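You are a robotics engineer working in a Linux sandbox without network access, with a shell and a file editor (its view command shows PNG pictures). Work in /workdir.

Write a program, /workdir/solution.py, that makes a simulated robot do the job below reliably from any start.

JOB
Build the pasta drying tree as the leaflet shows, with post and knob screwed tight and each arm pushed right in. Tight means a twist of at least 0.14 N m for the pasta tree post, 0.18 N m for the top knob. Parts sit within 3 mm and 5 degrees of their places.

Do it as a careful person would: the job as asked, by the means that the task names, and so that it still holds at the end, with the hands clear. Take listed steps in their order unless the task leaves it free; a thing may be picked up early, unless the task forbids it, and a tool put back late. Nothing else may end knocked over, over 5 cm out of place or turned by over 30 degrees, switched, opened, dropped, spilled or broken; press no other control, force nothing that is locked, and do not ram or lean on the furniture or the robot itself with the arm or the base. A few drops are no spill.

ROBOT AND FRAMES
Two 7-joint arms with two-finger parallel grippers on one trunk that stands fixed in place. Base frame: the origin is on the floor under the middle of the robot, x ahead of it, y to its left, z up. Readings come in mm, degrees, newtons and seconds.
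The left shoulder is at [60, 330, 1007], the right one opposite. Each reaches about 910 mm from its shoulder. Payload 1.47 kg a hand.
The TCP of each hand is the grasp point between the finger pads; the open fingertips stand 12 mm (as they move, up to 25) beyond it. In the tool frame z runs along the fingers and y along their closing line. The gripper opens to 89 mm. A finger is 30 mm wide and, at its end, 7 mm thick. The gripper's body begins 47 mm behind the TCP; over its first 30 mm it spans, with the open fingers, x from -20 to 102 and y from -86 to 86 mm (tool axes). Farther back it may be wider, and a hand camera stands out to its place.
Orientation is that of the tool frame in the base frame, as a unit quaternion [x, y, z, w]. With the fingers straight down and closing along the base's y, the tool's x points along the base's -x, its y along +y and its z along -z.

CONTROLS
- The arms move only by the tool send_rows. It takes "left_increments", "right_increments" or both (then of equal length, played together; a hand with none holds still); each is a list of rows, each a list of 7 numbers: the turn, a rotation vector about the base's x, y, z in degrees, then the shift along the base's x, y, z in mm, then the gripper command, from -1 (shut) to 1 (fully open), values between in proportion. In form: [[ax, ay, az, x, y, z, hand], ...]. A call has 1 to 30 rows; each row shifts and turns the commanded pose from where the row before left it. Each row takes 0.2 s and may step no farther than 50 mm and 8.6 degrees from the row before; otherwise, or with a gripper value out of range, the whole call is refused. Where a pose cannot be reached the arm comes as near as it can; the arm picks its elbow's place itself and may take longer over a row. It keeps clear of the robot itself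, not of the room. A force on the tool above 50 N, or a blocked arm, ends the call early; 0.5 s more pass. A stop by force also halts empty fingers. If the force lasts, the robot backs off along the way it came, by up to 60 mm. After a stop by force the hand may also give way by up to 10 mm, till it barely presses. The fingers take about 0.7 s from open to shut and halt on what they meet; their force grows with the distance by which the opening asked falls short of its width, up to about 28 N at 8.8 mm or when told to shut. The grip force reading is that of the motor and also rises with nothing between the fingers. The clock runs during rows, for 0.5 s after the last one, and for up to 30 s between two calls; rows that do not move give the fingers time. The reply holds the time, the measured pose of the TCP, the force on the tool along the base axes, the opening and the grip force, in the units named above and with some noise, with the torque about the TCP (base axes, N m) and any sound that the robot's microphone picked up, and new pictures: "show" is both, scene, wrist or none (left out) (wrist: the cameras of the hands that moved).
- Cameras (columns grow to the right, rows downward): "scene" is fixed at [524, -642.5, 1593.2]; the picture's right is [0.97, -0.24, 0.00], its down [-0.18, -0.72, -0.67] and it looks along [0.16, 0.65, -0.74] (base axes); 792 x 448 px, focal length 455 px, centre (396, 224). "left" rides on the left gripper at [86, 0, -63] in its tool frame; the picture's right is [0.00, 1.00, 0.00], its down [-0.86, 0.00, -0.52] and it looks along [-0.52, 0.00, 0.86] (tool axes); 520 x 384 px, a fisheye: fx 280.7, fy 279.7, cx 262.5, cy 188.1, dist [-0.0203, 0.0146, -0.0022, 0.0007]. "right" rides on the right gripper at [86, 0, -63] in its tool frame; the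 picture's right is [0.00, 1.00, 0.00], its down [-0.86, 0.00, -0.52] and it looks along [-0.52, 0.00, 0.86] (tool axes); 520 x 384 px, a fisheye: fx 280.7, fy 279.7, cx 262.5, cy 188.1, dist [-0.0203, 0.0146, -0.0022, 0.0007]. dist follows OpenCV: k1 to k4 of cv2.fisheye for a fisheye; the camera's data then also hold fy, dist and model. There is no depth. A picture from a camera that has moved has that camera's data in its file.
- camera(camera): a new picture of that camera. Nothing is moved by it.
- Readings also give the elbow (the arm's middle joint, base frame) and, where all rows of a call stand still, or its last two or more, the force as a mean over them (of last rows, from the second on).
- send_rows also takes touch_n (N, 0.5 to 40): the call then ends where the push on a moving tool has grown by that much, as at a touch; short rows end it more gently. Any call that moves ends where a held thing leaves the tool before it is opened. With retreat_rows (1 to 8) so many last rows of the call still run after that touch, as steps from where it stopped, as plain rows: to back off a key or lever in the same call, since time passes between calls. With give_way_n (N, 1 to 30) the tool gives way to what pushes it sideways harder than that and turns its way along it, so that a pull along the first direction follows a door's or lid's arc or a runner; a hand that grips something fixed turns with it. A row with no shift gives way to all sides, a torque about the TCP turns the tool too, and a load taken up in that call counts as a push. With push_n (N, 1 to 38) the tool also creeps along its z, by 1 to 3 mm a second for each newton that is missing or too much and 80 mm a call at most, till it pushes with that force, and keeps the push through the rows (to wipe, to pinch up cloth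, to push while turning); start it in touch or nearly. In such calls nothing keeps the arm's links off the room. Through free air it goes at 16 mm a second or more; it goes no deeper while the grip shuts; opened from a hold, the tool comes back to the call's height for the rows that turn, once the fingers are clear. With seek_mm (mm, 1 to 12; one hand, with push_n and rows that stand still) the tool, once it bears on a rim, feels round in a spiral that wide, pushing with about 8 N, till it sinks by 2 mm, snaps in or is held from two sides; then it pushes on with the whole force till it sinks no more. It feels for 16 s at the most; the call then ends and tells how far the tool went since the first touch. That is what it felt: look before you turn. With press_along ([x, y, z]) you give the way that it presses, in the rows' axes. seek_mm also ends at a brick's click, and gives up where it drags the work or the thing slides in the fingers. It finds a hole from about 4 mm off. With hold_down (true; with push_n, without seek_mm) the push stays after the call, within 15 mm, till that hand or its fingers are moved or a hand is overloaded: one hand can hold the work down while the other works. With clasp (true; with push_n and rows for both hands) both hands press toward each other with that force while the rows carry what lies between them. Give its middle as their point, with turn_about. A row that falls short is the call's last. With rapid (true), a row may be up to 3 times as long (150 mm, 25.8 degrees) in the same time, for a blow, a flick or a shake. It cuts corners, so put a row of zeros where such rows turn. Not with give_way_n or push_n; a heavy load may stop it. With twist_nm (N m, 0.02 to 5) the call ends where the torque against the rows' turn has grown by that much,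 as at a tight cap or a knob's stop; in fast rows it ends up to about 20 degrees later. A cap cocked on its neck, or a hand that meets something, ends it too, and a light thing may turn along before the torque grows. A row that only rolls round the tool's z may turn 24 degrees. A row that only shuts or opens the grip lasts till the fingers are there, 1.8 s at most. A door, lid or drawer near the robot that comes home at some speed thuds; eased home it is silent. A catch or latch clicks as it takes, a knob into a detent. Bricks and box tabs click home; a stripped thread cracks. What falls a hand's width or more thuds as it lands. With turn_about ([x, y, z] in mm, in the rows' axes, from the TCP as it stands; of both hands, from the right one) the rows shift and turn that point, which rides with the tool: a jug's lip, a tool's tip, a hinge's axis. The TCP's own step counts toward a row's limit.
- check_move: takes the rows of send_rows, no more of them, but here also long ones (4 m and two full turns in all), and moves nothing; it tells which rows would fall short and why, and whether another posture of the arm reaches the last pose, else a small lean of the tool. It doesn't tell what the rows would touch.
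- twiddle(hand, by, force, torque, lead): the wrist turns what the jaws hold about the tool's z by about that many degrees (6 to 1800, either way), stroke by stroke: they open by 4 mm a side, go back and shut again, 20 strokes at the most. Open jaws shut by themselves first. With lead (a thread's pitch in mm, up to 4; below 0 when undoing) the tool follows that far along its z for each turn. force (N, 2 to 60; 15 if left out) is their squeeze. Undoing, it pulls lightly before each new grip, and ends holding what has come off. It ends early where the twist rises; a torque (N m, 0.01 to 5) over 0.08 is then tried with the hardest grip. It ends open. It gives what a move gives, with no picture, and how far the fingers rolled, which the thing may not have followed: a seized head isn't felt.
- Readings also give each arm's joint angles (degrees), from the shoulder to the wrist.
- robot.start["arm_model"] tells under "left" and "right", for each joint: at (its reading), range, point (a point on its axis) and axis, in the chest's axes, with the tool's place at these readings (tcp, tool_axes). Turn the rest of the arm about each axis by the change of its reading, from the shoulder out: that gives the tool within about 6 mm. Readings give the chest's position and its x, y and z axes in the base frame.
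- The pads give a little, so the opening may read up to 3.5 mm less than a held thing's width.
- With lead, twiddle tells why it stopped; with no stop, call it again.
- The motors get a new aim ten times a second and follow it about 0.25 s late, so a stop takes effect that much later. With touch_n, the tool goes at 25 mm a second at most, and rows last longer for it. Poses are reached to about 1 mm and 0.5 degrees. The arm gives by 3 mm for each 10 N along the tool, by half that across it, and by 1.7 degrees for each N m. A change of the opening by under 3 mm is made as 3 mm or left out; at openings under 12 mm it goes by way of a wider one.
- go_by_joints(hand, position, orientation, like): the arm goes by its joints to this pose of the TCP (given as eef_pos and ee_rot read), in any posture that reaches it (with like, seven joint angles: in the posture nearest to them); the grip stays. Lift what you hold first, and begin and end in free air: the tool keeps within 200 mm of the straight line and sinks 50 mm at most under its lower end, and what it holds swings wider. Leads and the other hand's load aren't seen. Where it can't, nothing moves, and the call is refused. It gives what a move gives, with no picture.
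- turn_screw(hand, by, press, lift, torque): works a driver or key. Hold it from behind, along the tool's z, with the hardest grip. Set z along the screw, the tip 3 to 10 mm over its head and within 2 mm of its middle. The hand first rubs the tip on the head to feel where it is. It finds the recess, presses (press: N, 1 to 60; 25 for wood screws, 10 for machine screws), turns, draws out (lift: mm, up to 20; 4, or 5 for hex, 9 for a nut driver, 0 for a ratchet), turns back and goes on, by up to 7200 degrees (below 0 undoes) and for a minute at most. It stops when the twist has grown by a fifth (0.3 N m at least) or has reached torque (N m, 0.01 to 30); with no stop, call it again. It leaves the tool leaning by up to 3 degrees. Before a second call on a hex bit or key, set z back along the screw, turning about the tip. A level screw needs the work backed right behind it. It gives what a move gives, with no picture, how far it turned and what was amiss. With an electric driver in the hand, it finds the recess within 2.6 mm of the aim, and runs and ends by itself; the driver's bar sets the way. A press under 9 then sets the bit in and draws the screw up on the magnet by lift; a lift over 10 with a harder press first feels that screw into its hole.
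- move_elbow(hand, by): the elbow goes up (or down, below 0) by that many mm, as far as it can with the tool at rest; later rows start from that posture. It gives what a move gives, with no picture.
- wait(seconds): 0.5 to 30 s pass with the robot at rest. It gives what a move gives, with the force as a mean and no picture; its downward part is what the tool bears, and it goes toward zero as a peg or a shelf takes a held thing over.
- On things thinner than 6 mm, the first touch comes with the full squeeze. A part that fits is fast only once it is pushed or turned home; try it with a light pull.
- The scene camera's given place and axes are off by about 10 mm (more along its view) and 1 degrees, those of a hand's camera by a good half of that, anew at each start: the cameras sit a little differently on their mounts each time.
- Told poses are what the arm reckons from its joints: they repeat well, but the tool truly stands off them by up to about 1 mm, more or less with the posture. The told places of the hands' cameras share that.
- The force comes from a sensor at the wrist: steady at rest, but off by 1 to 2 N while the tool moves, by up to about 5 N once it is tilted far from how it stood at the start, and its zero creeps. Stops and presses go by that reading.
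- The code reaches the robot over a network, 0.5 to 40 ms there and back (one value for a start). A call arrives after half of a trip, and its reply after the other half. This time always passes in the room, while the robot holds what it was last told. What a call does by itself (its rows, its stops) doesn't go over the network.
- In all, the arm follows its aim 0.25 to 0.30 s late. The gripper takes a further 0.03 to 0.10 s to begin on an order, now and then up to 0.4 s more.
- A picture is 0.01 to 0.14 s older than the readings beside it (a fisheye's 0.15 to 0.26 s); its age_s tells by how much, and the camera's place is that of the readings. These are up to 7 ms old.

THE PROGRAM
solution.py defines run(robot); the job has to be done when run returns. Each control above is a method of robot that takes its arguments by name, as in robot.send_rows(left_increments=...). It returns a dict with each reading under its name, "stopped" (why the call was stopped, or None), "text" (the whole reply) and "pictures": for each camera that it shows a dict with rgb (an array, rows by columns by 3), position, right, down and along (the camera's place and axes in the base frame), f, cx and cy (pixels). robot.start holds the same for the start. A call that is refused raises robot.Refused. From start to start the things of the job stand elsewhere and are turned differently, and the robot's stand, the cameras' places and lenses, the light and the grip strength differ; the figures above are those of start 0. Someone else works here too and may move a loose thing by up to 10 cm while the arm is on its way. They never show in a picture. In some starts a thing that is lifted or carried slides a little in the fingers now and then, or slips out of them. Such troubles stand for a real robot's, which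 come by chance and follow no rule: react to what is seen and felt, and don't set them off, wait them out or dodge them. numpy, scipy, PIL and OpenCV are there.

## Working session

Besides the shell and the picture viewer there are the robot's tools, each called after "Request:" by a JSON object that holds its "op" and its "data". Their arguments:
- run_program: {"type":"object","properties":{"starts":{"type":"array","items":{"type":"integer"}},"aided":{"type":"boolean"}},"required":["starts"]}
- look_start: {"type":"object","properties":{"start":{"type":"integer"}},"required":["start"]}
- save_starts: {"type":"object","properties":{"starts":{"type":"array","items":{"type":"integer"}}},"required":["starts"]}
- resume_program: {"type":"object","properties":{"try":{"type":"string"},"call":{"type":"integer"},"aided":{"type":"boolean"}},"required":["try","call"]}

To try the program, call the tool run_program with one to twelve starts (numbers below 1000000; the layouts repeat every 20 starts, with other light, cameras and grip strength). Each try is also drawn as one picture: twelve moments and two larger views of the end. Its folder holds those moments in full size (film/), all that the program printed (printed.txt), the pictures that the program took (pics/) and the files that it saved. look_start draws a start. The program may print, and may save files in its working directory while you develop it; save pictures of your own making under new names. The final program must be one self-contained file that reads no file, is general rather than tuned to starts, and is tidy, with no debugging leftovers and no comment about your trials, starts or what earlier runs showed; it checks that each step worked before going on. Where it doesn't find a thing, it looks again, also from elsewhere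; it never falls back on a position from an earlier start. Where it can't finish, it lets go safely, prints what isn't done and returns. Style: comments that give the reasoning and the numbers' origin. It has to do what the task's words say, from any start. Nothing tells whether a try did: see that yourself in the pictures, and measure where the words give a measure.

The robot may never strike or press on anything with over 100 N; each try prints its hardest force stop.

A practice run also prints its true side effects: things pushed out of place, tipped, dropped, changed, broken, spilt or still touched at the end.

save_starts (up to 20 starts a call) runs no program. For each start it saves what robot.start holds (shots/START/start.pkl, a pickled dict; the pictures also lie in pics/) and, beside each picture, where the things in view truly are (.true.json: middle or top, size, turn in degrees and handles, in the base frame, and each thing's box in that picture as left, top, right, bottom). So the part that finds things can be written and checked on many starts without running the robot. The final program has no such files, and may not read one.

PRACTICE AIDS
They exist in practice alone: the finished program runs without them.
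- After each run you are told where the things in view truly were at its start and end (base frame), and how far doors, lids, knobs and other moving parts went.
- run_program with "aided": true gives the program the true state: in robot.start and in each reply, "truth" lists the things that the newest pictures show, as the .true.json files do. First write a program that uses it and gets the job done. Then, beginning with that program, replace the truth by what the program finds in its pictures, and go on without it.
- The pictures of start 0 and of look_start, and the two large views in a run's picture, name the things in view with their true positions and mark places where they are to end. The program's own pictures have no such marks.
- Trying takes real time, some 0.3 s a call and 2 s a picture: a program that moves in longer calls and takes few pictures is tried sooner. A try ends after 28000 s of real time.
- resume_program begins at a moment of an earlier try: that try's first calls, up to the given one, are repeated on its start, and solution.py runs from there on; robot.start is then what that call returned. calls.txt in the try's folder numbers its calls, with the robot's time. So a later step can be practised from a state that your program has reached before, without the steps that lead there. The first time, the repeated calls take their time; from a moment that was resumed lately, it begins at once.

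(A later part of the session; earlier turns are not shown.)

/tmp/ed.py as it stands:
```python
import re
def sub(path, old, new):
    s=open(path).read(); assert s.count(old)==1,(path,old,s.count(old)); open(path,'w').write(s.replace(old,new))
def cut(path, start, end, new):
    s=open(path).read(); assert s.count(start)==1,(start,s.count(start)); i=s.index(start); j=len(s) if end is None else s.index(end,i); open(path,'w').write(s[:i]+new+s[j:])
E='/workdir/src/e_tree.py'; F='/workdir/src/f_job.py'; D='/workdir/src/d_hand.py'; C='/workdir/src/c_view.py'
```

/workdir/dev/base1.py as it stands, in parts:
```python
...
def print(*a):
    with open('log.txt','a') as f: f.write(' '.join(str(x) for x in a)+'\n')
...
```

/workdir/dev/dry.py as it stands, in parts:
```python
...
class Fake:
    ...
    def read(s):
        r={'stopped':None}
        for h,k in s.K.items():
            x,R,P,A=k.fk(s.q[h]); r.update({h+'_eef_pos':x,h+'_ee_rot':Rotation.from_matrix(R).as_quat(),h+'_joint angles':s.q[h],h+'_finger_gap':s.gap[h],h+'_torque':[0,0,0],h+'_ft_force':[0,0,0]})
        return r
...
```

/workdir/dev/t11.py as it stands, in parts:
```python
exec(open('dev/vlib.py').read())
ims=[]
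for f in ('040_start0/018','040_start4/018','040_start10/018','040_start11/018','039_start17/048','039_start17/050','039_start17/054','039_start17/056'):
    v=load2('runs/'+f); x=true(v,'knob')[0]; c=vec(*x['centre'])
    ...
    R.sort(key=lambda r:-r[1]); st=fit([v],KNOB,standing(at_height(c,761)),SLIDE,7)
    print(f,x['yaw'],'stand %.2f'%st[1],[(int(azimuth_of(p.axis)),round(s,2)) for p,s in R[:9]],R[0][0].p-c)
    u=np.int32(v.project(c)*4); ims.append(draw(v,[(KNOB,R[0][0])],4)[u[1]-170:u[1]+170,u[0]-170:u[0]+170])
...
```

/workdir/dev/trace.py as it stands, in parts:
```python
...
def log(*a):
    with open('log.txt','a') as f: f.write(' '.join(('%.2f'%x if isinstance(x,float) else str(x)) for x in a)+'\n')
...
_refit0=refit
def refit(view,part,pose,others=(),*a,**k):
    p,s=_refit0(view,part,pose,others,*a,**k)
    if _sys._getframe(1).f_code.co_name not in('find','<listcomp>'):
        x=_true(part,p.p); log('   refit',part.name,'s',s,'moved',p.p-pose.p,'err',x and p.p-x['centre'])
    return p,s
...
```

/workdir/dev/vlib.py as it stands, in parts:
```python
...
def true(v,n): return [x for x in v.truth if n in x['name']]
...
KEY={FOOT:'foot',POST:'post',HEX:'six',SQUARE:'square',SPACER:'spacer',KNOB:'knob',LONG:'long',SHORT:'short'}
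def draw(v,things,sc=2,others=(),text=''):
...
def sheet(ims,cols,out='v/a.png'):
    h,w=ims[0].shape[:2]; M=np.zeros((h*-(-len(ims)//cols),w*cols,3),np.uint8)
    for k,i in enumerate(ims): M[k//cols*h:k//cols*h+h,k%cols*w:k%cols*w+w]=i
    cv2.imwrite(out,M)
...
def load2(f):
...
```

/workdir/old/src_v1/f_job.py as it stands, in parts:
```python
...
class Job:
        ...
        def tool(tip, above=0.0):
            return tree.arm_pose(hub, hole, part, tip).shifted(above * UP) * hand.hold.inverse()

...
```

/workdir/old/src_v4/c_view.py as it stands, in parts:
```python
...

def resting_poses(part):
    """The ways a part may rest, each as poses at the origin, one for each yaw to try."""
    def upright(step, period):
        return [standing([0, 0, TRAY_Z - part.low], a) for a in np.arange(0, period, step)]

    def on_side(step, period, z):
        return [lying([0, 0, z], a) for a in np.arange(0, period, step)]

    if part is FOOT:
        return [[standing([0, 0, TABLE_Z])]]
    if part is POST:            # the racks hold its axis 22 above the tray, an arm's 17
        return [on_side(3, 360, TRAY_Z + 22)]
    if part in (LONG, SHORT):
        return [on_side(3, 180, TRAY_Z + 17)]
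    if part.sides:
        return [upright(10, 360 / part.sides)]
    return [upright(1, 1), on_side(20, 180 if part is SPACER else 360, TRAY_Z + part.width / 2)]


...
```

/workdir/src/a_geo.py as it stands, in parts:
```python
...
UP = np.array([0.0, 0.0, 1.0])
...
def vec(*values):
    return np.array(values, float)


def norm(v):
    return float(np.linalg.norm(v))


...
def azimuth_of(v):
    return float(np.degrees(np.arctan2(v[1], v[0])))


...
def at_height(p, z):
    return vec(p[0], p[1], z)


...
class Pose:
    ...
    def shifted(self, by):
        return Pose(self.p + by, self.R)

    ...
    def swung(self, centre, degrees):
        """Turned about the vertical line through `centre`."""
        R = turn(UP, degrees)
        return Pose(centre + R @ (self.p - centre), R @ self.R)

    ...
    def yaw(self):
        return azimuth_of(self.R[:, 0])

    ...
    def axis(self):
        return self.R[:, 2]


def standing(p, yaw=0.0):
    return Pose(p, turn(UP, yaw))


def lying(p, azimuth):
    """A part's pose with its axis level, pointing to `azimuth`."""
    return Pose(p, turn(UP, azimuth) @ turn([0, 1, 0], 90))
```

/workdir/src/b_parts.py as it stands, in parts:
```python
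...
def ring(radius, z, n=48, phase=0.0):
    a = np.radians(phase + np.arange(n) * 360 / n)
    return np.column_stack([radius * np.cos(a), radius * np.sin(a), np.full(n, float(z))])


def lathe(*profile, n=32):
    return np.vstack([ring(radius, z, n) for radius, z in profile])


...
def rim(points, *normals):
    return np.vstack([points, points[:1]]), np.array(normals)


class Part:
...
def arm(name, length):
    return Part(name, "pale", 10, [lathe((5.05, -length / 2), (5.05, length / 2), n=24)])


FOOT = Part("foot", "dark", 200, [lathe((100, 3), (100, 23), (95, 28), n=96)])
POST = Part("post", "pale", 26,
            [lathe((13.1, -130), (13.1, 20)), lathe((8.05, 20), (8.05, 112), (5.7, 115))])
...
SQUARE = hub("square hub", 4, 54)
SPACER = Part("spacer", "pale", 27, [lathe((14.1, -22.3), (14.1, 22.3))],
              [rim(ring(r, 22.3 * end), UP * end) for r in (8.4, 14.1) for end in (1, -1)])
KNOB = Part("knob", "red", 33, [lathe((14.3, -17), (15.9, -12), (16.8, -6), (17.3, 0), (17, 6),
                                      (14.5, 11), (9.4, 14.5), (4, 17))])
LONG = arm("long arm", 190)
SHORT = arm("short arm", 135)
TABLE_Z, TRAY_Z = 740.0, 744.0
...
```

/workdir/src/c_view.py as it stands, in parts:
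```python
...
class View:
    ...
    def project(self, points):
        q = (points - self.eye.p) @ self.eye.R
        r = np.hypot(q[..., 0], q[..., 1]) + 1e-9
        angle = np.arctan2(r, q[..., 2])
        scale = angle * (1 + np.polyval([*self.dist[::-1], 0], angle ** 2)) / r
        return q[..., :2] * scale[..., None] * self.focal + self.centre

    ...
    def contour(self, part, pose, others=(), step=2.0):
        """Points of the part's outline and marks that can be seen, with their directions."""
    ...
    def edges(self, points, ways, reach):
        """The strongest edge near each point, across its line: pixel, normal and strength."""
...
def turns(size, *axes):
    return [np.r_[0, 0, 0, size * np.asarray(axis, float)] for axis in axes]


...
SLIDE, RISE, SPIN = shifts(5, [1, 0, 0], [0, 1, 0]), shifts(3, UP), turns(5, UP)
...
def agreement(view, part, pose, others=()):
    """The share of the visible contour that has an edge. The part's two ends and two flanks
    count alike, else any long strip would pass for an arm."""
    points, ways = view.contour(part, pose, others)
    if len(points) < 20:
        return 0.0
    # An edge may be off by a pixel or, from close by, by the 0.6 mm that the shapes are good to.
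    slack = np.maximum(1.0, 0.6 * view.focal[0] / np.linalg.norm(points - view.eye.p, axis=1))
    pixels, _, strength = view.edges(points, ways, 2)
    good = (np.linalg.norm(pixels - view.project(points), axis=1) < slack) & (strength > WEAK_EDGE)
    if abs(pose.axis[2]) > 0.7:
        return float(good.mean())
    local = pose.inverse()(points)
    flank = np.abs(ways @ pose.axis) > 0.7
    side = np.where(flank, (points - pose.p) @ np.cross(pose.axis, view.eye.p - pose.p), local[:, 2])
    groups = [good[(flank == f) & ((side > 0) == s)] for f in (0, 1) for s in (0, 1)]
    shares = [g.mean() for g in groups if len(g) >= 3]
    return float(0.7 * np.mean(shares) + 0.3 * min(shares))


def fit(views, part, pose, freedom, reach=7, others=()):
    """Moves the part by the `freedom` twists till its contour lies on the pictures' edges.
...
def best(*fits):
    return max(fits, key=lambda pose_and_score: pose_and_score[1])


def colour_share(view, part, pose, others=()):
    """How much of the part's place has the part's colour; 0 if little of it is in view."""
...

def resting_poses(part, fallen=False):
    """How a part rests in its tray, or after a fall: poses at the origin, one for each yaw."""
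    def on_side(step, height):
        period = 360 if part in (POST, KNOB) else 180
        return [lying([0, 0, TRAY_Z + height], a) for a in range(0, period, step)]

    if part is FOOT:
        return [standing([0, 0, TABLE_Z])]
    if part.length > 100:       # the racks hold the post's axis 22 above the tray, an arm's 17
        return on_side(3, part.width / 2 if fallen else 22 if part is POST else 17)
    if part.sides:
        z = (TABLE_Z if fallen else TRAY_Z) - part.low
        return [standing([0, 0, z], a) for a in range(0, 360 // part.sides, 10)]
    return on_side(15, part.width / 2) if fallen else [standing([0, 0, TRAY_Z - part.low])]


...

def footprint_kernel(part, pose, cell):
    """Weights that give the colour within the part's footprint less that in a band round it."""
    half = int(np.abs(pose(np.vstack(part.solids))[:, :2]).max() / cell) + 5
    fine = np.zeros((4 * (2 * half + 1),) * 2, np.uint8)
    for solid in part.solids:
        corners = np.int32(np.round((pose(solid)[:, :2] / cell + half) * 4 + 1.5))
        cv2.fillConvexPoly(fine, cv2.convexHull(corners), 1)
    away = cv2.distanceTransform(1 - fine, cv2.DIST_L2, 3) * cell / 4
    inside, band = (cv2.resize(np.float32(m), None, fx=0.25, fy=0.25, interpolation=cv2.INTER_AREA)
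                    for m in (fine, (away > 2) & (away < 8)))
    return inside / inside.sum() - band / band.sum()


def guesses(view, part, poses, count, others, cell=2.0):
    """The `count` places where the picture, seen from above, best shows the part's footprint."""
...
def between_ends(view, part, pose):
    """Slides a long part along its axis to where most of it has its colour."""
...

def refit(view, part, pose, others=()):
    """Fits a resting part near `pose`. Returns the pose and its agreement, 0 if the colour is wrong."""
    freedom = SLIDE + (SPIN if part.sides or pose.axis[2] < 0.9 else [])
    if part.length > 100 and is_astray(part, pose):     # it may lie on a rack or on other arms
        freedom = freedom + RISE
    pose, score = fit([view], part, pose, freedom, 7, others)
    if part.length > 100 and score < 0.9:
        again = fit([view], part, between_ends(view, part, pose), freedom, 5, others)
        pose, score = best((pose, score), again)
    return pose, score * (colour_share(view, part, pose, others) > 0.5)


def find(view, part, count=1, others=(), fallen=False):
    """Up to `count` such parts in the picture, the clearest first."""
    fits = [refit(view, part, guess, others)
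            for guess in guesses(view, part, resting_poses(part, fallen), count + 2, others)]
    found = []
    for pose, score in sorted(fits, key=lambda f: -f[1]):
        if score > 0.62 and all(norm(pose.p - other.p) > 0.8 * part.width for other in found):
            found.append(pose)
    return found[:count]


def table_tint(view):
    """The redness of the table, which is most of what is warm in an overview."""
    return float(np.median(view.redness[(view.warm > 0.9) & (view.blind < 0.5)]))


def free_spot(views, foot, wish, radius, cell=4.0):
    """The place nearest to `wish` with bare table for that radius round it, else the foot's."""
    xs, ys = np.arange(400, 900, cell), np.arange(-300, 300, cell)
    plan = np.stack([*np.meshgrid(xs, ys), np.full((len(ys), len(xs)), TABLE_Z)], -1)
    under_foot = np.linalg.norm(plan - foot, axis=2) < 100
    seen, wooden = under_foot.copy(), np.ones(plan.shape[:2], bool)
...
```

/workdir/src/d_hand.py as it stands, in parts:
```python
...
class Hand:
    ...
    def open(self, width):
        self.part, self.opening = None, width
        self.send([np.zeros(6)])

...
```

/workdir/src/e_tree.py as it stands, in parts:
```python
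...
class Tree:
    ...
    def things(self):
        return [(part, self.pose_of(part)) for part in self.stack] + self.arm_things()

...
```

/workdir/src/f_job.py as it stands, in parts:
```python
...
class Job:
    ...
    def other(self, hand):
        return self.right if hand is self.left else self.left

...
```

View /workdir/v/a.png

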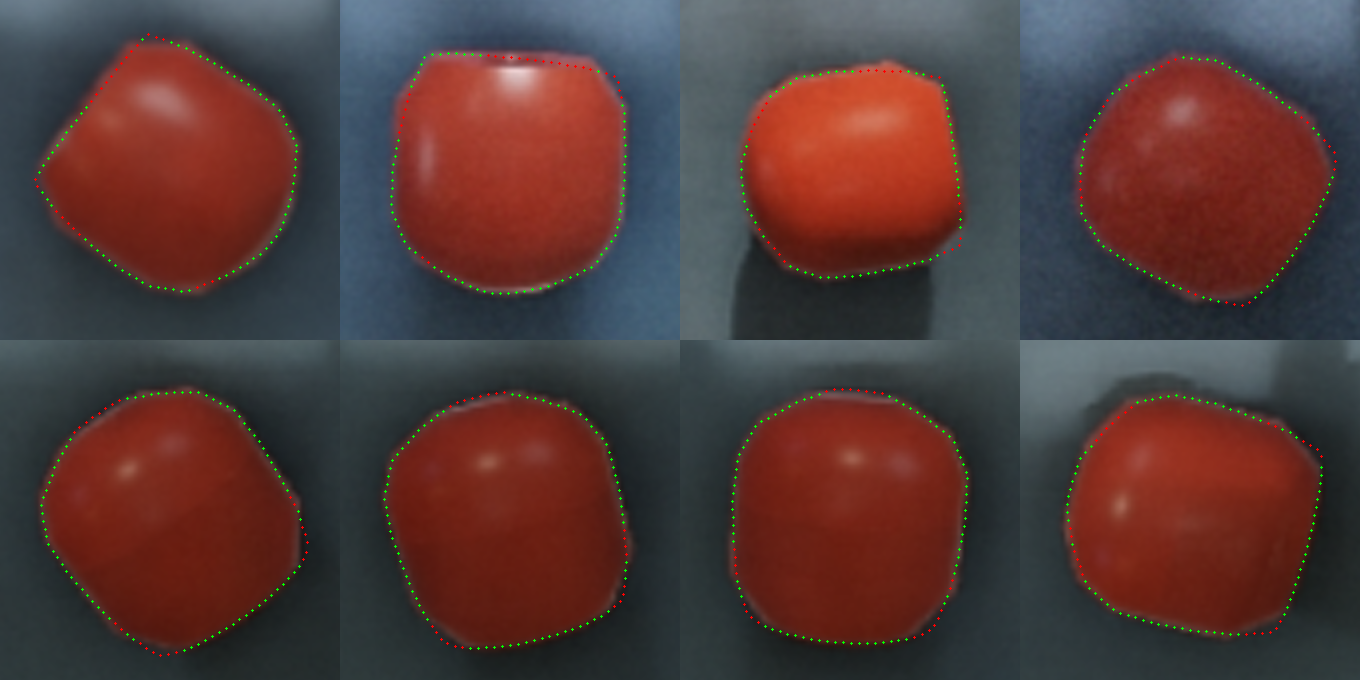

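```bash
cd /workdir && cat > dev/t12.py <<'EOF'
exec(open('dev/vlib.py').read())
from scipy.optimize import minimize
V=[]
for f,a in (('040_start0/018',-117),('040_start4/018',-174),('040_start10/018',108),('040_start11/018',57),('039_start17/048',46),('039_start17/050',46),('039_start17/054',46),('039_start17/056',46),('039_start17/058',46)):
    v=load2('runs/'+f); c=vec(*true(v,'knob')[0]['centre']); V.append((v,lying(c,a),SLIDE))
for r in (22,27,40,41,45,46):
    L=open(f'runs/039_start{r}/log.txt').read().split('== STEP thread knob')[1]
    import re
    for n in re.findall(r'LOOK (\d+)_take',L)[:2]:
        v=load2(f'runs/039_start{r}/{n}'); c=vec(*true(v,'knob')[0]['centre']); V.append((v,standing(at_height(c,761)),SLIDE))
def mk(x): return Part("knob","red",33,[lathe((x[0],-17),(x[1],x[2]),(x[3],x[4]),(x[5],11),(x[6],14.5),(x[7],17))])
x=vec(12.5,16.3,-11,16.6,6,14.5,9.4,4)
for it in range(3):
    K=mk(x); P=[fit([v],K,p,fr,5) for v,p,fr in V]; print(x,np.array([s for _,s in P]))
    def cost(x):
        K=mk(x); c=0
        for (v,_,_),(p,_) in zip(V,P):
            pts,w=v.contour(K,p); px,n,s=v.edges(pts,w,4); d=np.sum((v.project(pts)-px)*n,1); c+=np.mean(np.log1p(d**2))
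        return c
    x=minimize(cost,x,method='Powell',options=dict(xtol=0.03,ftol=1e-3,maxfev=500)).x
K=mk(x); print(x,np.array([fit([v],K,p,fr,5)[1] for v,p,fr in V])); print('old',np.array([fit([v],KNOB,p,fr,5)[1] for v,p,fr in V]))
for v,p,fr in V[:9]:
    R=[fit([v],K,q.shifted(at_height(p.p,0)),SLIDE+SPIN,7) for q in resting_poses(KNOB,True)[::2]]; R.sort(key=lambda r:-r[1])
    print('stand %.2f'%fit([v],K,standing(at_height(p.p,761)),SLIDE,7)[1],[(int(azimuth_of(q.axis)),round(s,2)) for q,s in R[:5]])
EOF
python dev/t12.py
```

```text
[ 12.5  16.3 -11.   16.6   6.   14.5   9.4   4. ] [0.5  0.38 0.53 0.51 0.57 0.59 0.59 0.52 0.57 0.57 0.61 0.5  0.62 0.56 0.76 0.57 0.66 0.49 0.55 0.53 0.49]
[ 12.59  16.53 -10.29  16.96   7.32  14.89  11.62   5.  ] [1.   0.8  0.9  0.98 1.   1.   1.   1.   1.   1.   0.96 0.99 0.9  1.   0.99 0.94 0.77 0.99 0.8  0.94 0.79]
[12.46 16.8  -9.93 16.9   8.31 15.03 11.78  6.09] [1.   1.   1.   1.   1.   1.   1.   0.98 1.   1.   0.99 1.   0.92 1.   0.96 0.98 0.99 1.   0.97 1.   1.  ]
[12.3  16.86 -9.91 16.9   8.31 14.95 12.16  6.11] [1.   0.98 1.   1.   0.98 1.   1.   0.98 1.   1.   0.99 1.   0.95 0.99 0.97 0.97 0.99 1.   0.99 1.   1.  ]
old [0.57 0.53 0.6  0.68 0.76 0.8  0.78 0.67 0.79 0.81 0.77 0.89 0.93 0.91 0.93 0.84 0.92 0.91 0.77 0.8  0.63]
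stand 0.57 [(-117, 1.0), (-117, 1.0), (-117, 1.0), (60, 0.61), (153, 0.59)]
stand 0.59 [(-176, 1.0), (-174, 1.0), (-174, 1.0), (5, 0.7), (5, 0.7)]
stand 0.45 [(107, 1.0), (107, 1.0), (-162, 0.61), (-71, 0.61), (-71, 0.6)]
stand 0.49 [(56, 1.0), (57, 1.0), (56, 0.98), (-124, 0.64), (-123, 0.64)]
stand 0.40 [(46, 1.0), (46, 1.0), (-133, 0.63), (-133, 0.63), (-56, 0.48)]
stand 0.47 [(46, 1.0), (46, 1.0), (-133, 0.65), (-133, 0.63), (-55, 0.44)]
stand 0.48 [(45, 1.0), (45, 0.98), (-134, 0.65), (-133, 0.65), (122, 0.44)]
stand 0.41 [(46, 0.98), (46, 0.98), (-133, 0.56), (-133, 0.55), (127, 0.43)]
stand 0.48 [(46, 1.0), (46, 0.98), (-133, 0.67), (-133, 0.67), (-42, 0.44)]
```

```bash
cd /workdir && cp -r src old/src_v7 && cat > /tmp/e2.py <<'EOF'
exec(open('/tmp/ed.py').read())
B='/workdir/src/b_parts.py'
cut(B,'KNOB = Part(','LONG = arm(','''KNOB = Part("knob", "red", 33,
            [lathe((12.3, -17), (16.9, -10), (16.9, 8.3), (12.2, 14.5), (6.1, 17))])
''')
cut(C,'def resting_poses(','def footprint_kernel(','''def resting_poses(part):
    """How a part rests in its tray: poses at the origin, one for each yaw."""
    if part is FOOT:
        return [standing([0, 0, TABLE_Z])]
    if part.length > 100:       # the racks hold the post's axis 22 above the tray, an arm's 17
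        height, period = (22, 360) if part is POST else (17, 180)
        return [lying([0, 0, TRAY_Z + height], a) for a in range(0, period, 3)]
    period = 360 // part.sides if part.sides else 1
    return [standing([0, 0, TRAY_Z - part.low], a) for a in range(0, period, 10)]


''')
cut(C,'def refit(','def table_tint(','''def refit(view, part, pose, others=()):
    """Fits a loose part near `pose`; if that fits poorly, in the ways that it may have fallen.
    Returns the pose and its agreement, 0 if the colour is wrong."""
    def fit_from(start, more=()):
        freedom = SLIDE + (SPIN if part.sides or start.axis[2] < 0.9 else []) + list(more)
        return fit([view], part, start, freedom, 7, others)

    pose, score = fit_from(pose)
    if part.length > 100 and score < 0.9:
        pose, score = best((pose, score), fit_from(between_ends(view, part, pose)))
    fallen = []
    if part.length > 100 and score < 0.7:       # off its rack, or across its neighbours
        ray = (pose.p - view.eye.p) / (pose.p - view.eye.p)[2]
        fallen = [fit_from(pose.shifted(ray * up), RISE) for up in (-10, 0, 10)]
    if part in (SPACER, KNOB) and score < 0.85:
        fallen = [fit_from(start.shifted(at_height(pose.p, 0))) for start in resting_poses(part)
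                  + [lying([0, 0, TRAY_Z + part.width / 2], a) for a in range(0, 360, 30)]]
    pose, score = best((pose, score), *((p, s - 0.1) for p, s in fallen))
    return pose, score * (colour_share(view, part, pose, others) > 0.5)


def find(view, part, count=1, others=()):
    """Up to `count` such parts in the picture, the clearest first."""
    fits = [refit(view, part, guess, others)
            for guess in guesses(view, part, resting_poses(part), count + 2, others)]
    found = []
    for pose, score in sorted(fits, key=lambda f: -f[1]):
        if score > 0.62 and all(norm(pose.p - other.p) > 0.8 * part.width for other in found):
            found.append(pose)
    return found[:count]


''')
EOF
python /tmp/e2.py && cat > dev/t13.py <<'EOF'
# find() on the overviews after the drops, and refit() on the hover picture that follows
exec(open('dev/vlib.py').read())
import re
from multiprocessing import Pool
def job(a):
    s,name,n=a; part=[p for p in KEY if p.name==name][0]
    v=load2(f'runs/040_start{s}/{n}'); tr=[x for x in v.truth if KEY[part] in x['name'] and 'tray' not in x['name']]
    t=time.time(); F=find(v,part,{LONG:6,SHORT:4}.get(part,1),v.tree.things()); t=time.time()-t
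    out=[]
    for x in tr:
        c=vec(*x['centre']); p=min(F,key=lambda p:norm(p.p-c),default=None)
        odd=abs(c[2]-resting_poses(part)[0].p[2])>0.6
        if p is None or norm(p.p-c)>12: out.append('MISS z%d'%c[2]); continue
        if odd or norm(p.p-c)>2.5:
            o='z%d e%s'%(c[2],np.round(p.p-c,0))+(' up%d'%p.axis[2] if part.length<100 else '')
            try:
                h=load2(f'runs/040_start{s}/%03d'%(int(n)+1))
                if norm(h.tool.p-c-70*UP)<6:
                    q,sc=refit(h,part,p); o+=' hover %.2f e%s'%(sc,np.round(q.p-c,0))+(' up%d'%q.axis[2] if part.length<100 else '')
            except Exception as e: pass
            out.append(o)
    return '%s %s %s t%.1f %s'%(s,KEY[part],n,t,' | '.join(out)) if out or len(F)!=len(tr) else None
A=[(s,*m) for s in range(12) for m in re.findall(r'DROP (.*) h\d+ (\d+)_',open(f'runs/040_start{s}/log.txt').read())]
with Pool(4) as P:
    for r in P.map(job,A):
        if r: print(re.sub(r' +',' ',r).replace('.]',']').replace('. ',' '))
EOF
nproc; OMP_NUM_THREADS=1 python dev/t13.py
```

```text
2
0 short 013 t0.6 z764 e[ 0 0 -3] hover 0.71 e[-0 0 -3]
0 knob 017 t0.3 z760 e[ 1 -0 0] up0 hover 1.00 e[ 0 -1 0] up0
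0 spacer 021 t1.1 z757 e[-0 -0 0] up0 hover 0.59 e[-1 -1 0] up0
0 short 032 t1.3 z758 e[-1 -1 3] hover 0.59 e[ 0 -0 3]
0 long 036 t1.6 z756 e[-1 -2 -4] hover 0.54 e[ 0 -1 -4]
0 long 044 t1.7 z771 e[ 1 -1 -3] hover 0.76 e[ 1 -0 0] | z756 e[-1 -2 -3]
1 short 013 t1.3 z762 e[-0 -1 -1] hover 1.00 e[ 0 -0 -1]
1 spacer 021 t1.1 z757 e[ 0 -1 0] up0 hover 0.72 e[-0 -1 0] up0
1 short 032 t1.4 z762 e[-0 -1 -1] | z762 e[-0 -0 -1] hover 1.00 e[ 0 0 -1]
2 short 013 t0.8 z763 e[ 0 -1 -2] hover 0.63 e[ 3 -1 -1]
2 spacer 021 t0.5 z757 e[ 0 -2 0] up0 hover 0.87 e[-0 -1 0] up0
2 short 032 t1.5 z763 e[ 1 -1 -2] hover 0.63 e[-1 -0 -2]
2 long 036 t1.4 z756 e[-1 -2 -8] hover 0.51 e[ 0 -1 -8]
2 long 044 t1.7 z756 e[-2 -1 -7] hover 0.55 e[-0 -0 0]
3 short 029 t1.8 z757 e[-0 -0 -2] hover 0.61 e[ 0 0 -2]
4 short 013 t0.9 z763 e[ 1 -0 -2] hover 0.54 e[-0 -0 -2]
4 knob 017 t0.0 z760 e[2 1 1] up1 hover 0.90 e[0 1 0] up0
4 short 033 t1.6 z759 e[ 1 -1 2] hover 0.64 e[ 1 -0 2]
5 short 013 t1.3 z749 e[ 0 1 -7] hover 0.78 e[-0 0 -1]
5 spacer 020 t1.0 z763 e[ 4 1 -6] up0 hover 0.39 e[ 1 -3 -6] up0
5 six 027 t0.2 MISS z772
5 short 031 t1.3 z749 e[ 1 1 -3] hover 0.89 e[-1 1 -1] | z764 e[ 2 -0 -3]
5 long 043 t0.9 z763 e[ 1 -0 -2] hover 0.86 e[10 2 3]
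6 short 031 t1.4 z759 e[-3 -1 2] hover 0.73 e[-1 -0 2]
7 six 028 t0.1 MISS z768
7 long 043 t1.6 z756 e[-2 -0 -5] hover 0.62 e[-0 0 -5]
8 long 036 t1.4 z756 e[ 1 -1 -6] hover 0.54 e[ 0 0 -6]
8 long 043 t1.3 z756 e[ 1 -1 -7] hover 0.82 e[-1 0 5]
9 knob 017 t0.4 MISS z761
9 spacer 021 t0.8 z757 e[ 1 -0 0] up0 hover 0.97 e[-0 -0 0] up0
9 post 040 t3.2 z770 e[ 1 -2 -4] hover 0.58 e[-3 -0 2]
9 long 044 t1.0 z757 e[1 0 4] hover 0.49 e[-0 -1 4]
10 knob 017 t0.1 z760 e[-0 0 0] up0 hover 1.00 e[0 0 0] up0
10 spacer 021 t0.8 z757 e[-0 1 0] up0 hover 0.61 e[-0 0 0] up0
11 short 013 t0.5 z762 e[-1 0 -1] hover 1.00 e[-0 0 -1]
11 knob 017 t0.4 z760 e[-0 -1 0] up0 hover 1.00 e[-0 -1 0] up0
11 short 033 t0.7 z762 e[-1 -1 -1] | z763 e[-0 -1 -2] hover 0.49 e[-1 -1 -2]
11 long 044 t1.5 z763 e[ 1 -1 -2] hover 0.83 e[ 0 0 -2]
```

```bash
cd /workdir && cat > /tmp/e3.py <<'EOF'
exec(open('/tmp/ed.py').read())
sub(C,'''        fallen = [fit_from(pose.shifted(ray * up), RISE) for up in (-10, 0, 10)]''','''        fallen = [fit_from(pose.shifted(ray * up), RISE + turns(3, pose.R[:, 1]))
                  for up in (-10, 0, 10)]''')
EOF
python /tmp/e3.py; OMP_NUM_THREADS=1 python dev/t13.py | grep -E "short|long|post"; cat > dev/t14.py <<'EOF'
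exec(open('dev/vlib.py').read())
ims=[]
for f,part in (('040_start0/022',SPACER),('040_start1/022',SPACER),('040_start10/022',SPACER),('040_start9/017',KNOB)):
    v=load2('runs/'+f); x=true(v,KEY[part])[0]; c=vec(*x['centre'])
    p,s=refit(v,part,standing(at_height(c,TRAY_Z-part.low))); print(s,x['size'])
    u=np.int32(v.project(c)*4); im=np.pad(draw(v,[(part,p)],4),((200,200),(200,200),(0,0))); ims.append(im[u[1]:u[1]+400,u[0]:u[0]+400])
sheet(ims,4)
EOF
python dev/t14.py
```

```text
0 short 013 t1.3 z764 e[ 0 0 -3] hover 0.71 e[-0 0 -3]
0 short 032 t1.5 z758 e[-1 -1 3] hover 0.81 e[-0 -0 2]
0 long 036 t0.6 z756 e[ 0 -2 -1] hover 0.96 e[ 1 -1 -1]
0 long 044 t2.0 z771 e[ 2 -1 -2] hover 0.87 e[ 1 0 -2] | z756 e[ 0 -2 -2]
1 short 013 t1.6 z762 e[-0 -1 -1] hover 1.00 e[ 0 -0 -1]
1 short 032 t1.3 z762 e[-0 -1 -1] | z762 e[-0 -0 -1] hover 1.00 e[ 0 0 -1]
2 short 013 t1.5 z763 e[ 0 -1 -2] hover 0.90 e[-0 -1 -0]
2 short 032 t1.3 z763 e[ 1 -1 -2] hover 0.86 e[ 0 -0 1]
2 long 036 t1.9 z756 e[-0 -1 -3] hover 0.86 e[ 0 -1 -0]
2 long 044 t1.7 z756 e[-1 -1 -4] hover 0.81 e[-0 -0 -0]
3 short 029 t1.5 z757 e[-0 -0 -3] hover 0.89 e[1 0 1]
4 short 013 t1.5 z763 e[ 1 -0 -2] hover 0.86 e[ 0 -0 1]
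4 short 033 t1.3 z759 e[ 1 -1 2] hover 0.85 e[ 0 -0 1]
5 short 013 t1.9 z749 e[ 0 1 -7] hover 0.78 e[-0 0 -1]
5 short 031 t1.6 z749 e[ 1 1 -3] hover 0.73 e[-1 1 -3] | z764 e[ 2 -0 -3]
5 long 043 t1.0 z763 e[ 1 -0 -2] hover 0.86 e[0 1 2]
6 short 031 t1.6 z759 e[-3 -1 2] hover 0.73 e[-1 -0 2]
7 long 043 t1.5 z756 e[-0 0 1] hover 0.85 e[-0 0 0]
8 long 036 t1.6 z756 e[2 0 5] hover 0.82 e[0 0 1]
8 long 043 t1.5 z756 e[1 0 2] hover 0.85 e[-1 0 1]
9 post 040 t2.8 z770 e[ 1 -2 -4] hover 0.63 e[-2 -0 2]
9 long 044 t0.9 z757 e[1 0 4] hover 0.77 e[ 0 -1 1]
11 short 013 t0.6 z762 e[-1 0 -1] hover 1.00 e[-0 0 -1]
11 short 033 t1.2 z762 e[-1 -1 -1] | z763 e[-0 -1 -2] hover 0.82 e[ 0 -1 2]
11 long 044 t0.8 z763 e[ 1 -1 -2] hover 0.83 e[ 0 0 -2]
0.5489130434782609 [28.0, 27.0, 45.0]
0.7272727272727273 [28.0, 27.0, 45.0]
0.5329545454545456 [28.0, 27.0, 45.0]
0.6153846153846154 [34.0, 32.0, 34.0]
```

View /workdir/v/a.png

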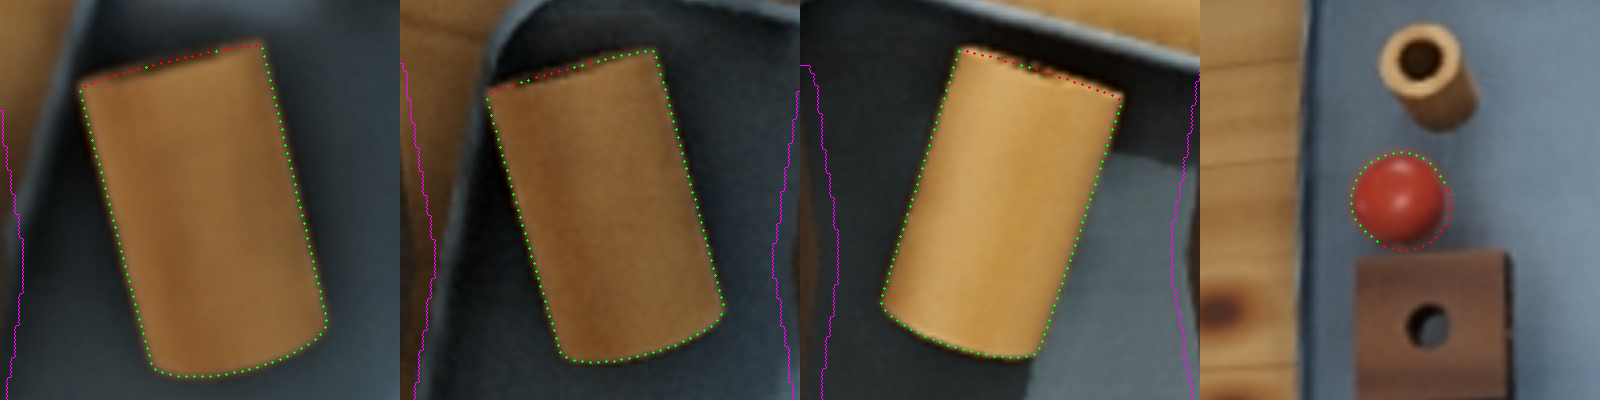

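```bash
cd /workdir && cat > dev/t15.py <<'EOF'
exec(open('dev/vlib.py').read())
import re
def sp(h,r): return Part("spacer","pale",27,[lathe((r,-h),(r,h))],[rim(ring(q,h*e),UP*e) for q in (8.4,r) for e in (1,-1)])
L=[]
for f in ('040_start0/022','040_start1/022','040_start10/022','040_start2/022','040_start9/022'):
    v=load2('runs/'+f); p,s=refit(v,SPACER,standing(at_height(true(v,'spacer')[0]['centre'],766))); L.append((v,p,SLIDE+SPIN))
K=[]
for r in (22,27,40,41,45,46,49,50,51,54):
    T=open(f'runs/039_start{r}/log.txt').read()
    for n in re.findall(r'LOOK (\d+)_(?:take|look_round)',T.split('== STEP thread spacer')[1])[:3] if r<46 else ():
        v=load2(f'runs/039_start{r}/{n}'); L.append((v,standing(at_height(true(v,'spacer')[0]['centre'],766.5)),SLIDE))
    n=re.findall(r'LOOK (\d+)_look_round',T.split('== STEP thread knob')[1])[0]
    v=load2(f'runs/039_start{r}/{n}'); p=standing(at_height(true(v,'knob')[0]['centre'],761))
    K.append([fit([v],k,p,SLIDE,7)[1] for k in (KNOB,Part("k","red",33,[s*[.98,.98,1] for s in KNOB.solids]),Part("k","red",33,[s*[.96,.96,1] for s in KNOB.solids]))])
for h,r in ((22.3,14.1),(22.6,14.1),(22.9,14.1),(22.6,13.8),(22.9,13.8)): print(h,r,np.array([fit([v],sp(h,r),p,fr,5)[1] for v,p,fr in L]))
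print(np.array(K).T)
EOF
python dev/t15.py
```

```text
22.3 14.1 [0.63 0.85 0.63 0.87 0.97 0.99 0.91 0.91 1.   0.95 0.99 1.   0.96 0.99 1.   0.96 0.84 1.   0.95 0.99]
22.6 14.1 [0.86 0.85 0.94 0.98 0.97 0.99 0.91 0.91 1.   0.94 0.99 1.   0.96 0.99 1.   0.96 0.97 1.   0.95 0.99]
22.9 14.1 [0.81 0.81 0.94 0.91 0.96 1.   0.92 0.92 0.99 0.96 0.98 1.   0.96 0.99 1.   0.96 0.99 1.   0.95 0.99]
22.6 13.8 [0.47 0.73 0.95 1.   0.99 0.99 0.66 0.73 0.98 0.67 0.71 1.   0.96 0.97 0.99 0.64 0.6  1.   0.86 0.74]
22.9 13.8 [0.48 0.72 0.95 0.98 1.   0.99 0.71 0.85 0.95 0.7  0.78 0.99 0.95 0.98 1.   0.67 0.61 1.   0.92 0.81]
[[1.   0.67 0.68 0.64 0.63 0.95 0.66 0.68 0.58 0.61]
 [1.   0.71 0.78 0.71 0.79 1.   0.79 1.   0.65 0.74]
 [1.   0.95 0.92 0.84 0.84 1.   0.95 1.   0.94 0.97]]
```

```bash
cd /workdir && cat > dev/t16.py <<'EOF'
exec(open('dev/vlib.py').read())
import re
Ly=[];Ov=[];Cl=[]
for f,a in (('040_start0/018',-117),('040_start4/018',-174),('040_start10/018',108),('040_start11/018',57),('039_start17/048',46),('039_start17/054',46)):
    v=load2('runs/'+f); c=vec(*true(v,'knob')[0]['centre']); Ly.append((v,lying(c,a),SLIDE+SPIN))
for r in (22,27,40,41,45,46,49,50,51,54):
    T=open(f'runs/039_start{r}/log.txt').read().split('== STEP thread knob')[1]
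    for i,n in enumerate(re.findall(r'LOOK (\d+)_',T)[:3]):
        v=load2(f'runs/039_start{r}/{n}'); (Cl if i else Ov).append((v,standing(at_height(true(v,'knob')[0]['centre'],761)),SLIDE))
for name,prof in (('old',((14.3,-17),(15.9,-12),(16.8,-6),(17.3,0),(17,6),(14.5,11),(9.4,14.5),(4,17))),
   ('a',((12.3,-17),(16.5,-10),(16.5,8.3),(12,14.5),(6,17))),('b',((12.3,-17),(16.3,-10),(16.3,8.3),(12,14.5),(6,17))),
   ('c',((12.3,-17),(16.5,-10),(16.9,0),(16.2,8.3),(12,14.5),(6,17))),('d',((12.3,-17),(16.2,-10),(16.9,-2),(16.6,6),(12,14),(6,17))),
   ('e',((12.3,-17),(16.5,-10),(16.7,5),(15.6,9),(12,14.5),(6,17)))):
    K=Part("k","red",33,[lathe(*prof)]); o=[name]
    for S in (Ov,Cl,Ly):
        s=np.array([fit([v],K,p,fr,7)[1] for v,p,fr in S]); o.append('%.2f/%.2f'%(s.min(),s.mean()))
    o.append('flip %.2f stand %.2f'%(max(fit([v],K,p.swung(p.p,180),fr,7)[1] for v,p,fr in Ly),max(fit([v],K,standing(at_height(p.p,761)),SLIDE,7)[1] for v,p,fr in Ly)))
    print(*o)
EOF
python dev/t16.py
```

```text
old 0.79/0.91 0.63/0.86 0.56/0.70 flip 0.60 stand 0.61
a 0.68/0.83 0.64/0.80 0.63/0.77 flip 0.59 stand 0.57
b 0.74/0.89 0.46/0.60 0.54/0.63 flip 0.54 stand 0.57
c 0.76/0.92 0.55/0.66 0.69/0.83 flip 0.63 stand 0.54
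d 0.89/0.99 0.52/0.61 0.54/0.66 flip 0.59 stand 0.61
e 0.84/0.96 0.46/0.59 0.59/0.73 flip 0.59 stand 0.59
```

```bash
cd /workdir && cat > /tmp/e4.py <<'EOF'
exec(open('/tmp/ed.py').read())
B='/workdir/src/b_parts.py'
sub(B,'''[lathe((14.1, -22.3), (14.1, 22.3))],
              [rim(ring(r, 22.3 * end)''','''[lathe((14.1, -22.6), (14.1, 22.6))],
              [rim(ring(r, 22.6 * end)''')
sub(C,'''    # An edge may be off by a pixel or, from close by, by the 0.6 mm that the shapes are good to.
    slack = np.maximum(1.0, 0.6 * view.focal[0] / np.linalg.norm(points - view.eye.p, axis=1))
''','''    # An edge may be off by a pixel (more on the knob, whose rim lies in shade) or, from close by,
    # by the 0.6 mm that the shapes are good to.
    slack = np.maximum(1.4 if part.colour == "red" else 1.0,
                       0.6 * view.focal[0] / np.linalg.norm(points - view.eye.p, axis=1))
''')
sub(C,'''    pose, score = best((pose, score), *((p, s - 0.1) for p, s in fallen))
''','''    pose, score = best((pose, score), *((p, s) for p, s in fallen if s > score + 0.1))
''')
EOF
python /tmp/e4.py; sed -i "s/for name,prof in (('old'/for name,prof in (('new',((12.3,-17),(16.9,-10),(16.9,8.3),(12.2,14.5),(6.1,17))),('n2',((12.3,-17),(16.75,-10),(16.75,8.3),(12.1,14.5),(6.1,17))),('old'/" dev/t16.py; python dev/t16.py | head -4
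```

```text
new 0.63/0.78 0.93/0.99 1.00/1.00 flip 0.76 stand 0.69
n2 0.65/0.83 0.85/0.99 1.00/1.00 flip 0.75 stand 0.66
old 0.84/0.97 0.63/0.91 0.64/0.80 flip 0.70 stand 0.68
a 0.81/0.92 0.65/0.85 0.71/0.87 flip 0.69 stand 0.61
```

```bash
cd /workdir && cat > dev/t17.py <<'EOF'
exec(open('dev/t16.py').read().split("for name,prof")[0])
ims=[]
for v,p,fr in Ov[:5]:
    q,s=fit([v],KNOB,p,fr,7); pts,w=v.contour(KNOB,q); px,n,st=v.edges(pts,w,2); c=v.project(q.p)
    print('%.2f'%s,(q.p-p.p)[:2],np.round(np.linalg.norm(px-c,axis=1)-np.linalg.norm(v.project(pts)-c,axis=1),1)[::3])
    u=np.int32(c*8); ims.append(draw(v,[(KNOB,q)],8)[u[1]-150:u[1]+150,u[0]-150:u[0]+150])
sheet(ims,5)
EOF
python dev/t17.py
```

```text
1.00 [0.78 1.3 ] [-0.3 -0.5 -0.8 -0.6 -0.3 -0.1 -0.2 -0.6 -0.5 -0.3 -0.3 -0.4  0.1]
0.74 [-0.99 -0.43] [-0.3 -0.9 -1.7 -2.  -2.1 -1.4 -0.6 -0.5 -0.3  0.1 -0.  -0.1 -0.4]
0.76 [-0.75  0.78] [-0.7 -1.3 -2.  -2.2 -1.7 -0.5 -0.4 -0.2 -0.2  0.  -0.1 -0.2 -0.3]
0.69 [-1.06 -0.72] [-0.3 -0.7 -1.8 -2.4 -2.3 -1.6 -0.8 -0.3 -0.3 -0.1  0.1 -0.1 -0.4]
0.68 [-0.71 -0.19] [-0.4 -1.2 -1.4 -2.4 -2.3 -1.5 -0.5 -0.2 -0.2 -0.1  0.1 -0.1 -0.4]
```

View /workdir/v/a.png

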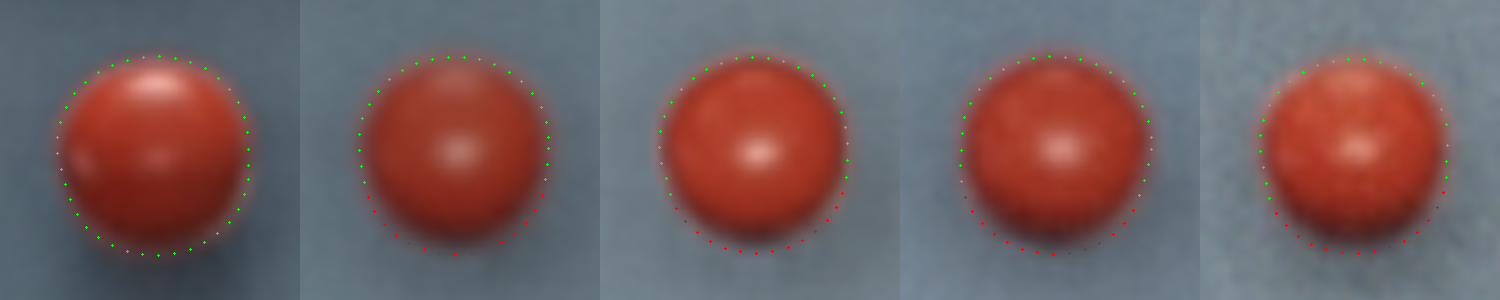

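```bash
cd /workdir && cat > /tmp/e5.py <<'EOF'
exec(open('/tmp/ed.py').read())
cut(C,'''    # An edge may be off by a pixel (more''','''    pixels, _, strength = view.edges(points, ways, 2)''','''    # An edge may be off by a pixel or, from close by, by the 0.6 mm that the shapes are good to.
    # From afar, the knob's shaded rim blurs into the tray, which costs another pixel.
    distance = norm(pose.p - view.eye.p)
    slack = np.maximum(1.0 + (part is KNOB) * distance / 300,
                       0.6 * view.focal[0] / np.linalg.norm(points - view.eye.p, axis=1))
''')
EOF
python /tmp/e5.py; python dev/t16.py | head -2; sed -n '/^def agreement/,/^def fit/p' src/c_view.py | head -14; sed -i 's/K=Part("k","red",33,\[lathe(\*prof)\]); o=\[name\]/K=KNOB; o=[name]/' dev/t16.py; python dev/t16.py | head -1
```

```text
new 0.58/0.71 0.93/0.99 1.00/1.00 flip 0.69 stand 0.60
n2 0.59/0.75 0.85/0.98 0.96/0.99 flip 0.69 stand 0.59
def agreement(view, part, pose, others=()):
    """The share of the visible contour that has an edge. The part's two ends and two flanks
    count alike, else any long strip would pass for an arm."""
    points, ways = view.contour(part, pose, others)
    if len(points) < 20:
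        return 0.0
    # An edge may be off by a pixel or, from close by, by the 0.6 mm that the shapes are good to.
    # From afar, the knob's shaded rim blurs into the tray, which costs another pixel.
    distance = norm(pose.p - view.eye.p)
    slack = np.maximum(1.0 + (part is KNOB) * distance / 300,
                       0.6 * view.focal[0] / np.linalg.norm(points - view.eye.p, axis=1))
    pixels, _, strength = view.edges(points, ways, 2)
    good = (np.linalg.norm(pixels - view.project(points), axis=1) < slack) & (strength > WEAK_EDGE)
    if abs(pose.axis[2]) > 0.7:
new 0.87/0.98 0.93/0.99 1.00/1.00 flip 0.78 stand 0.71
```

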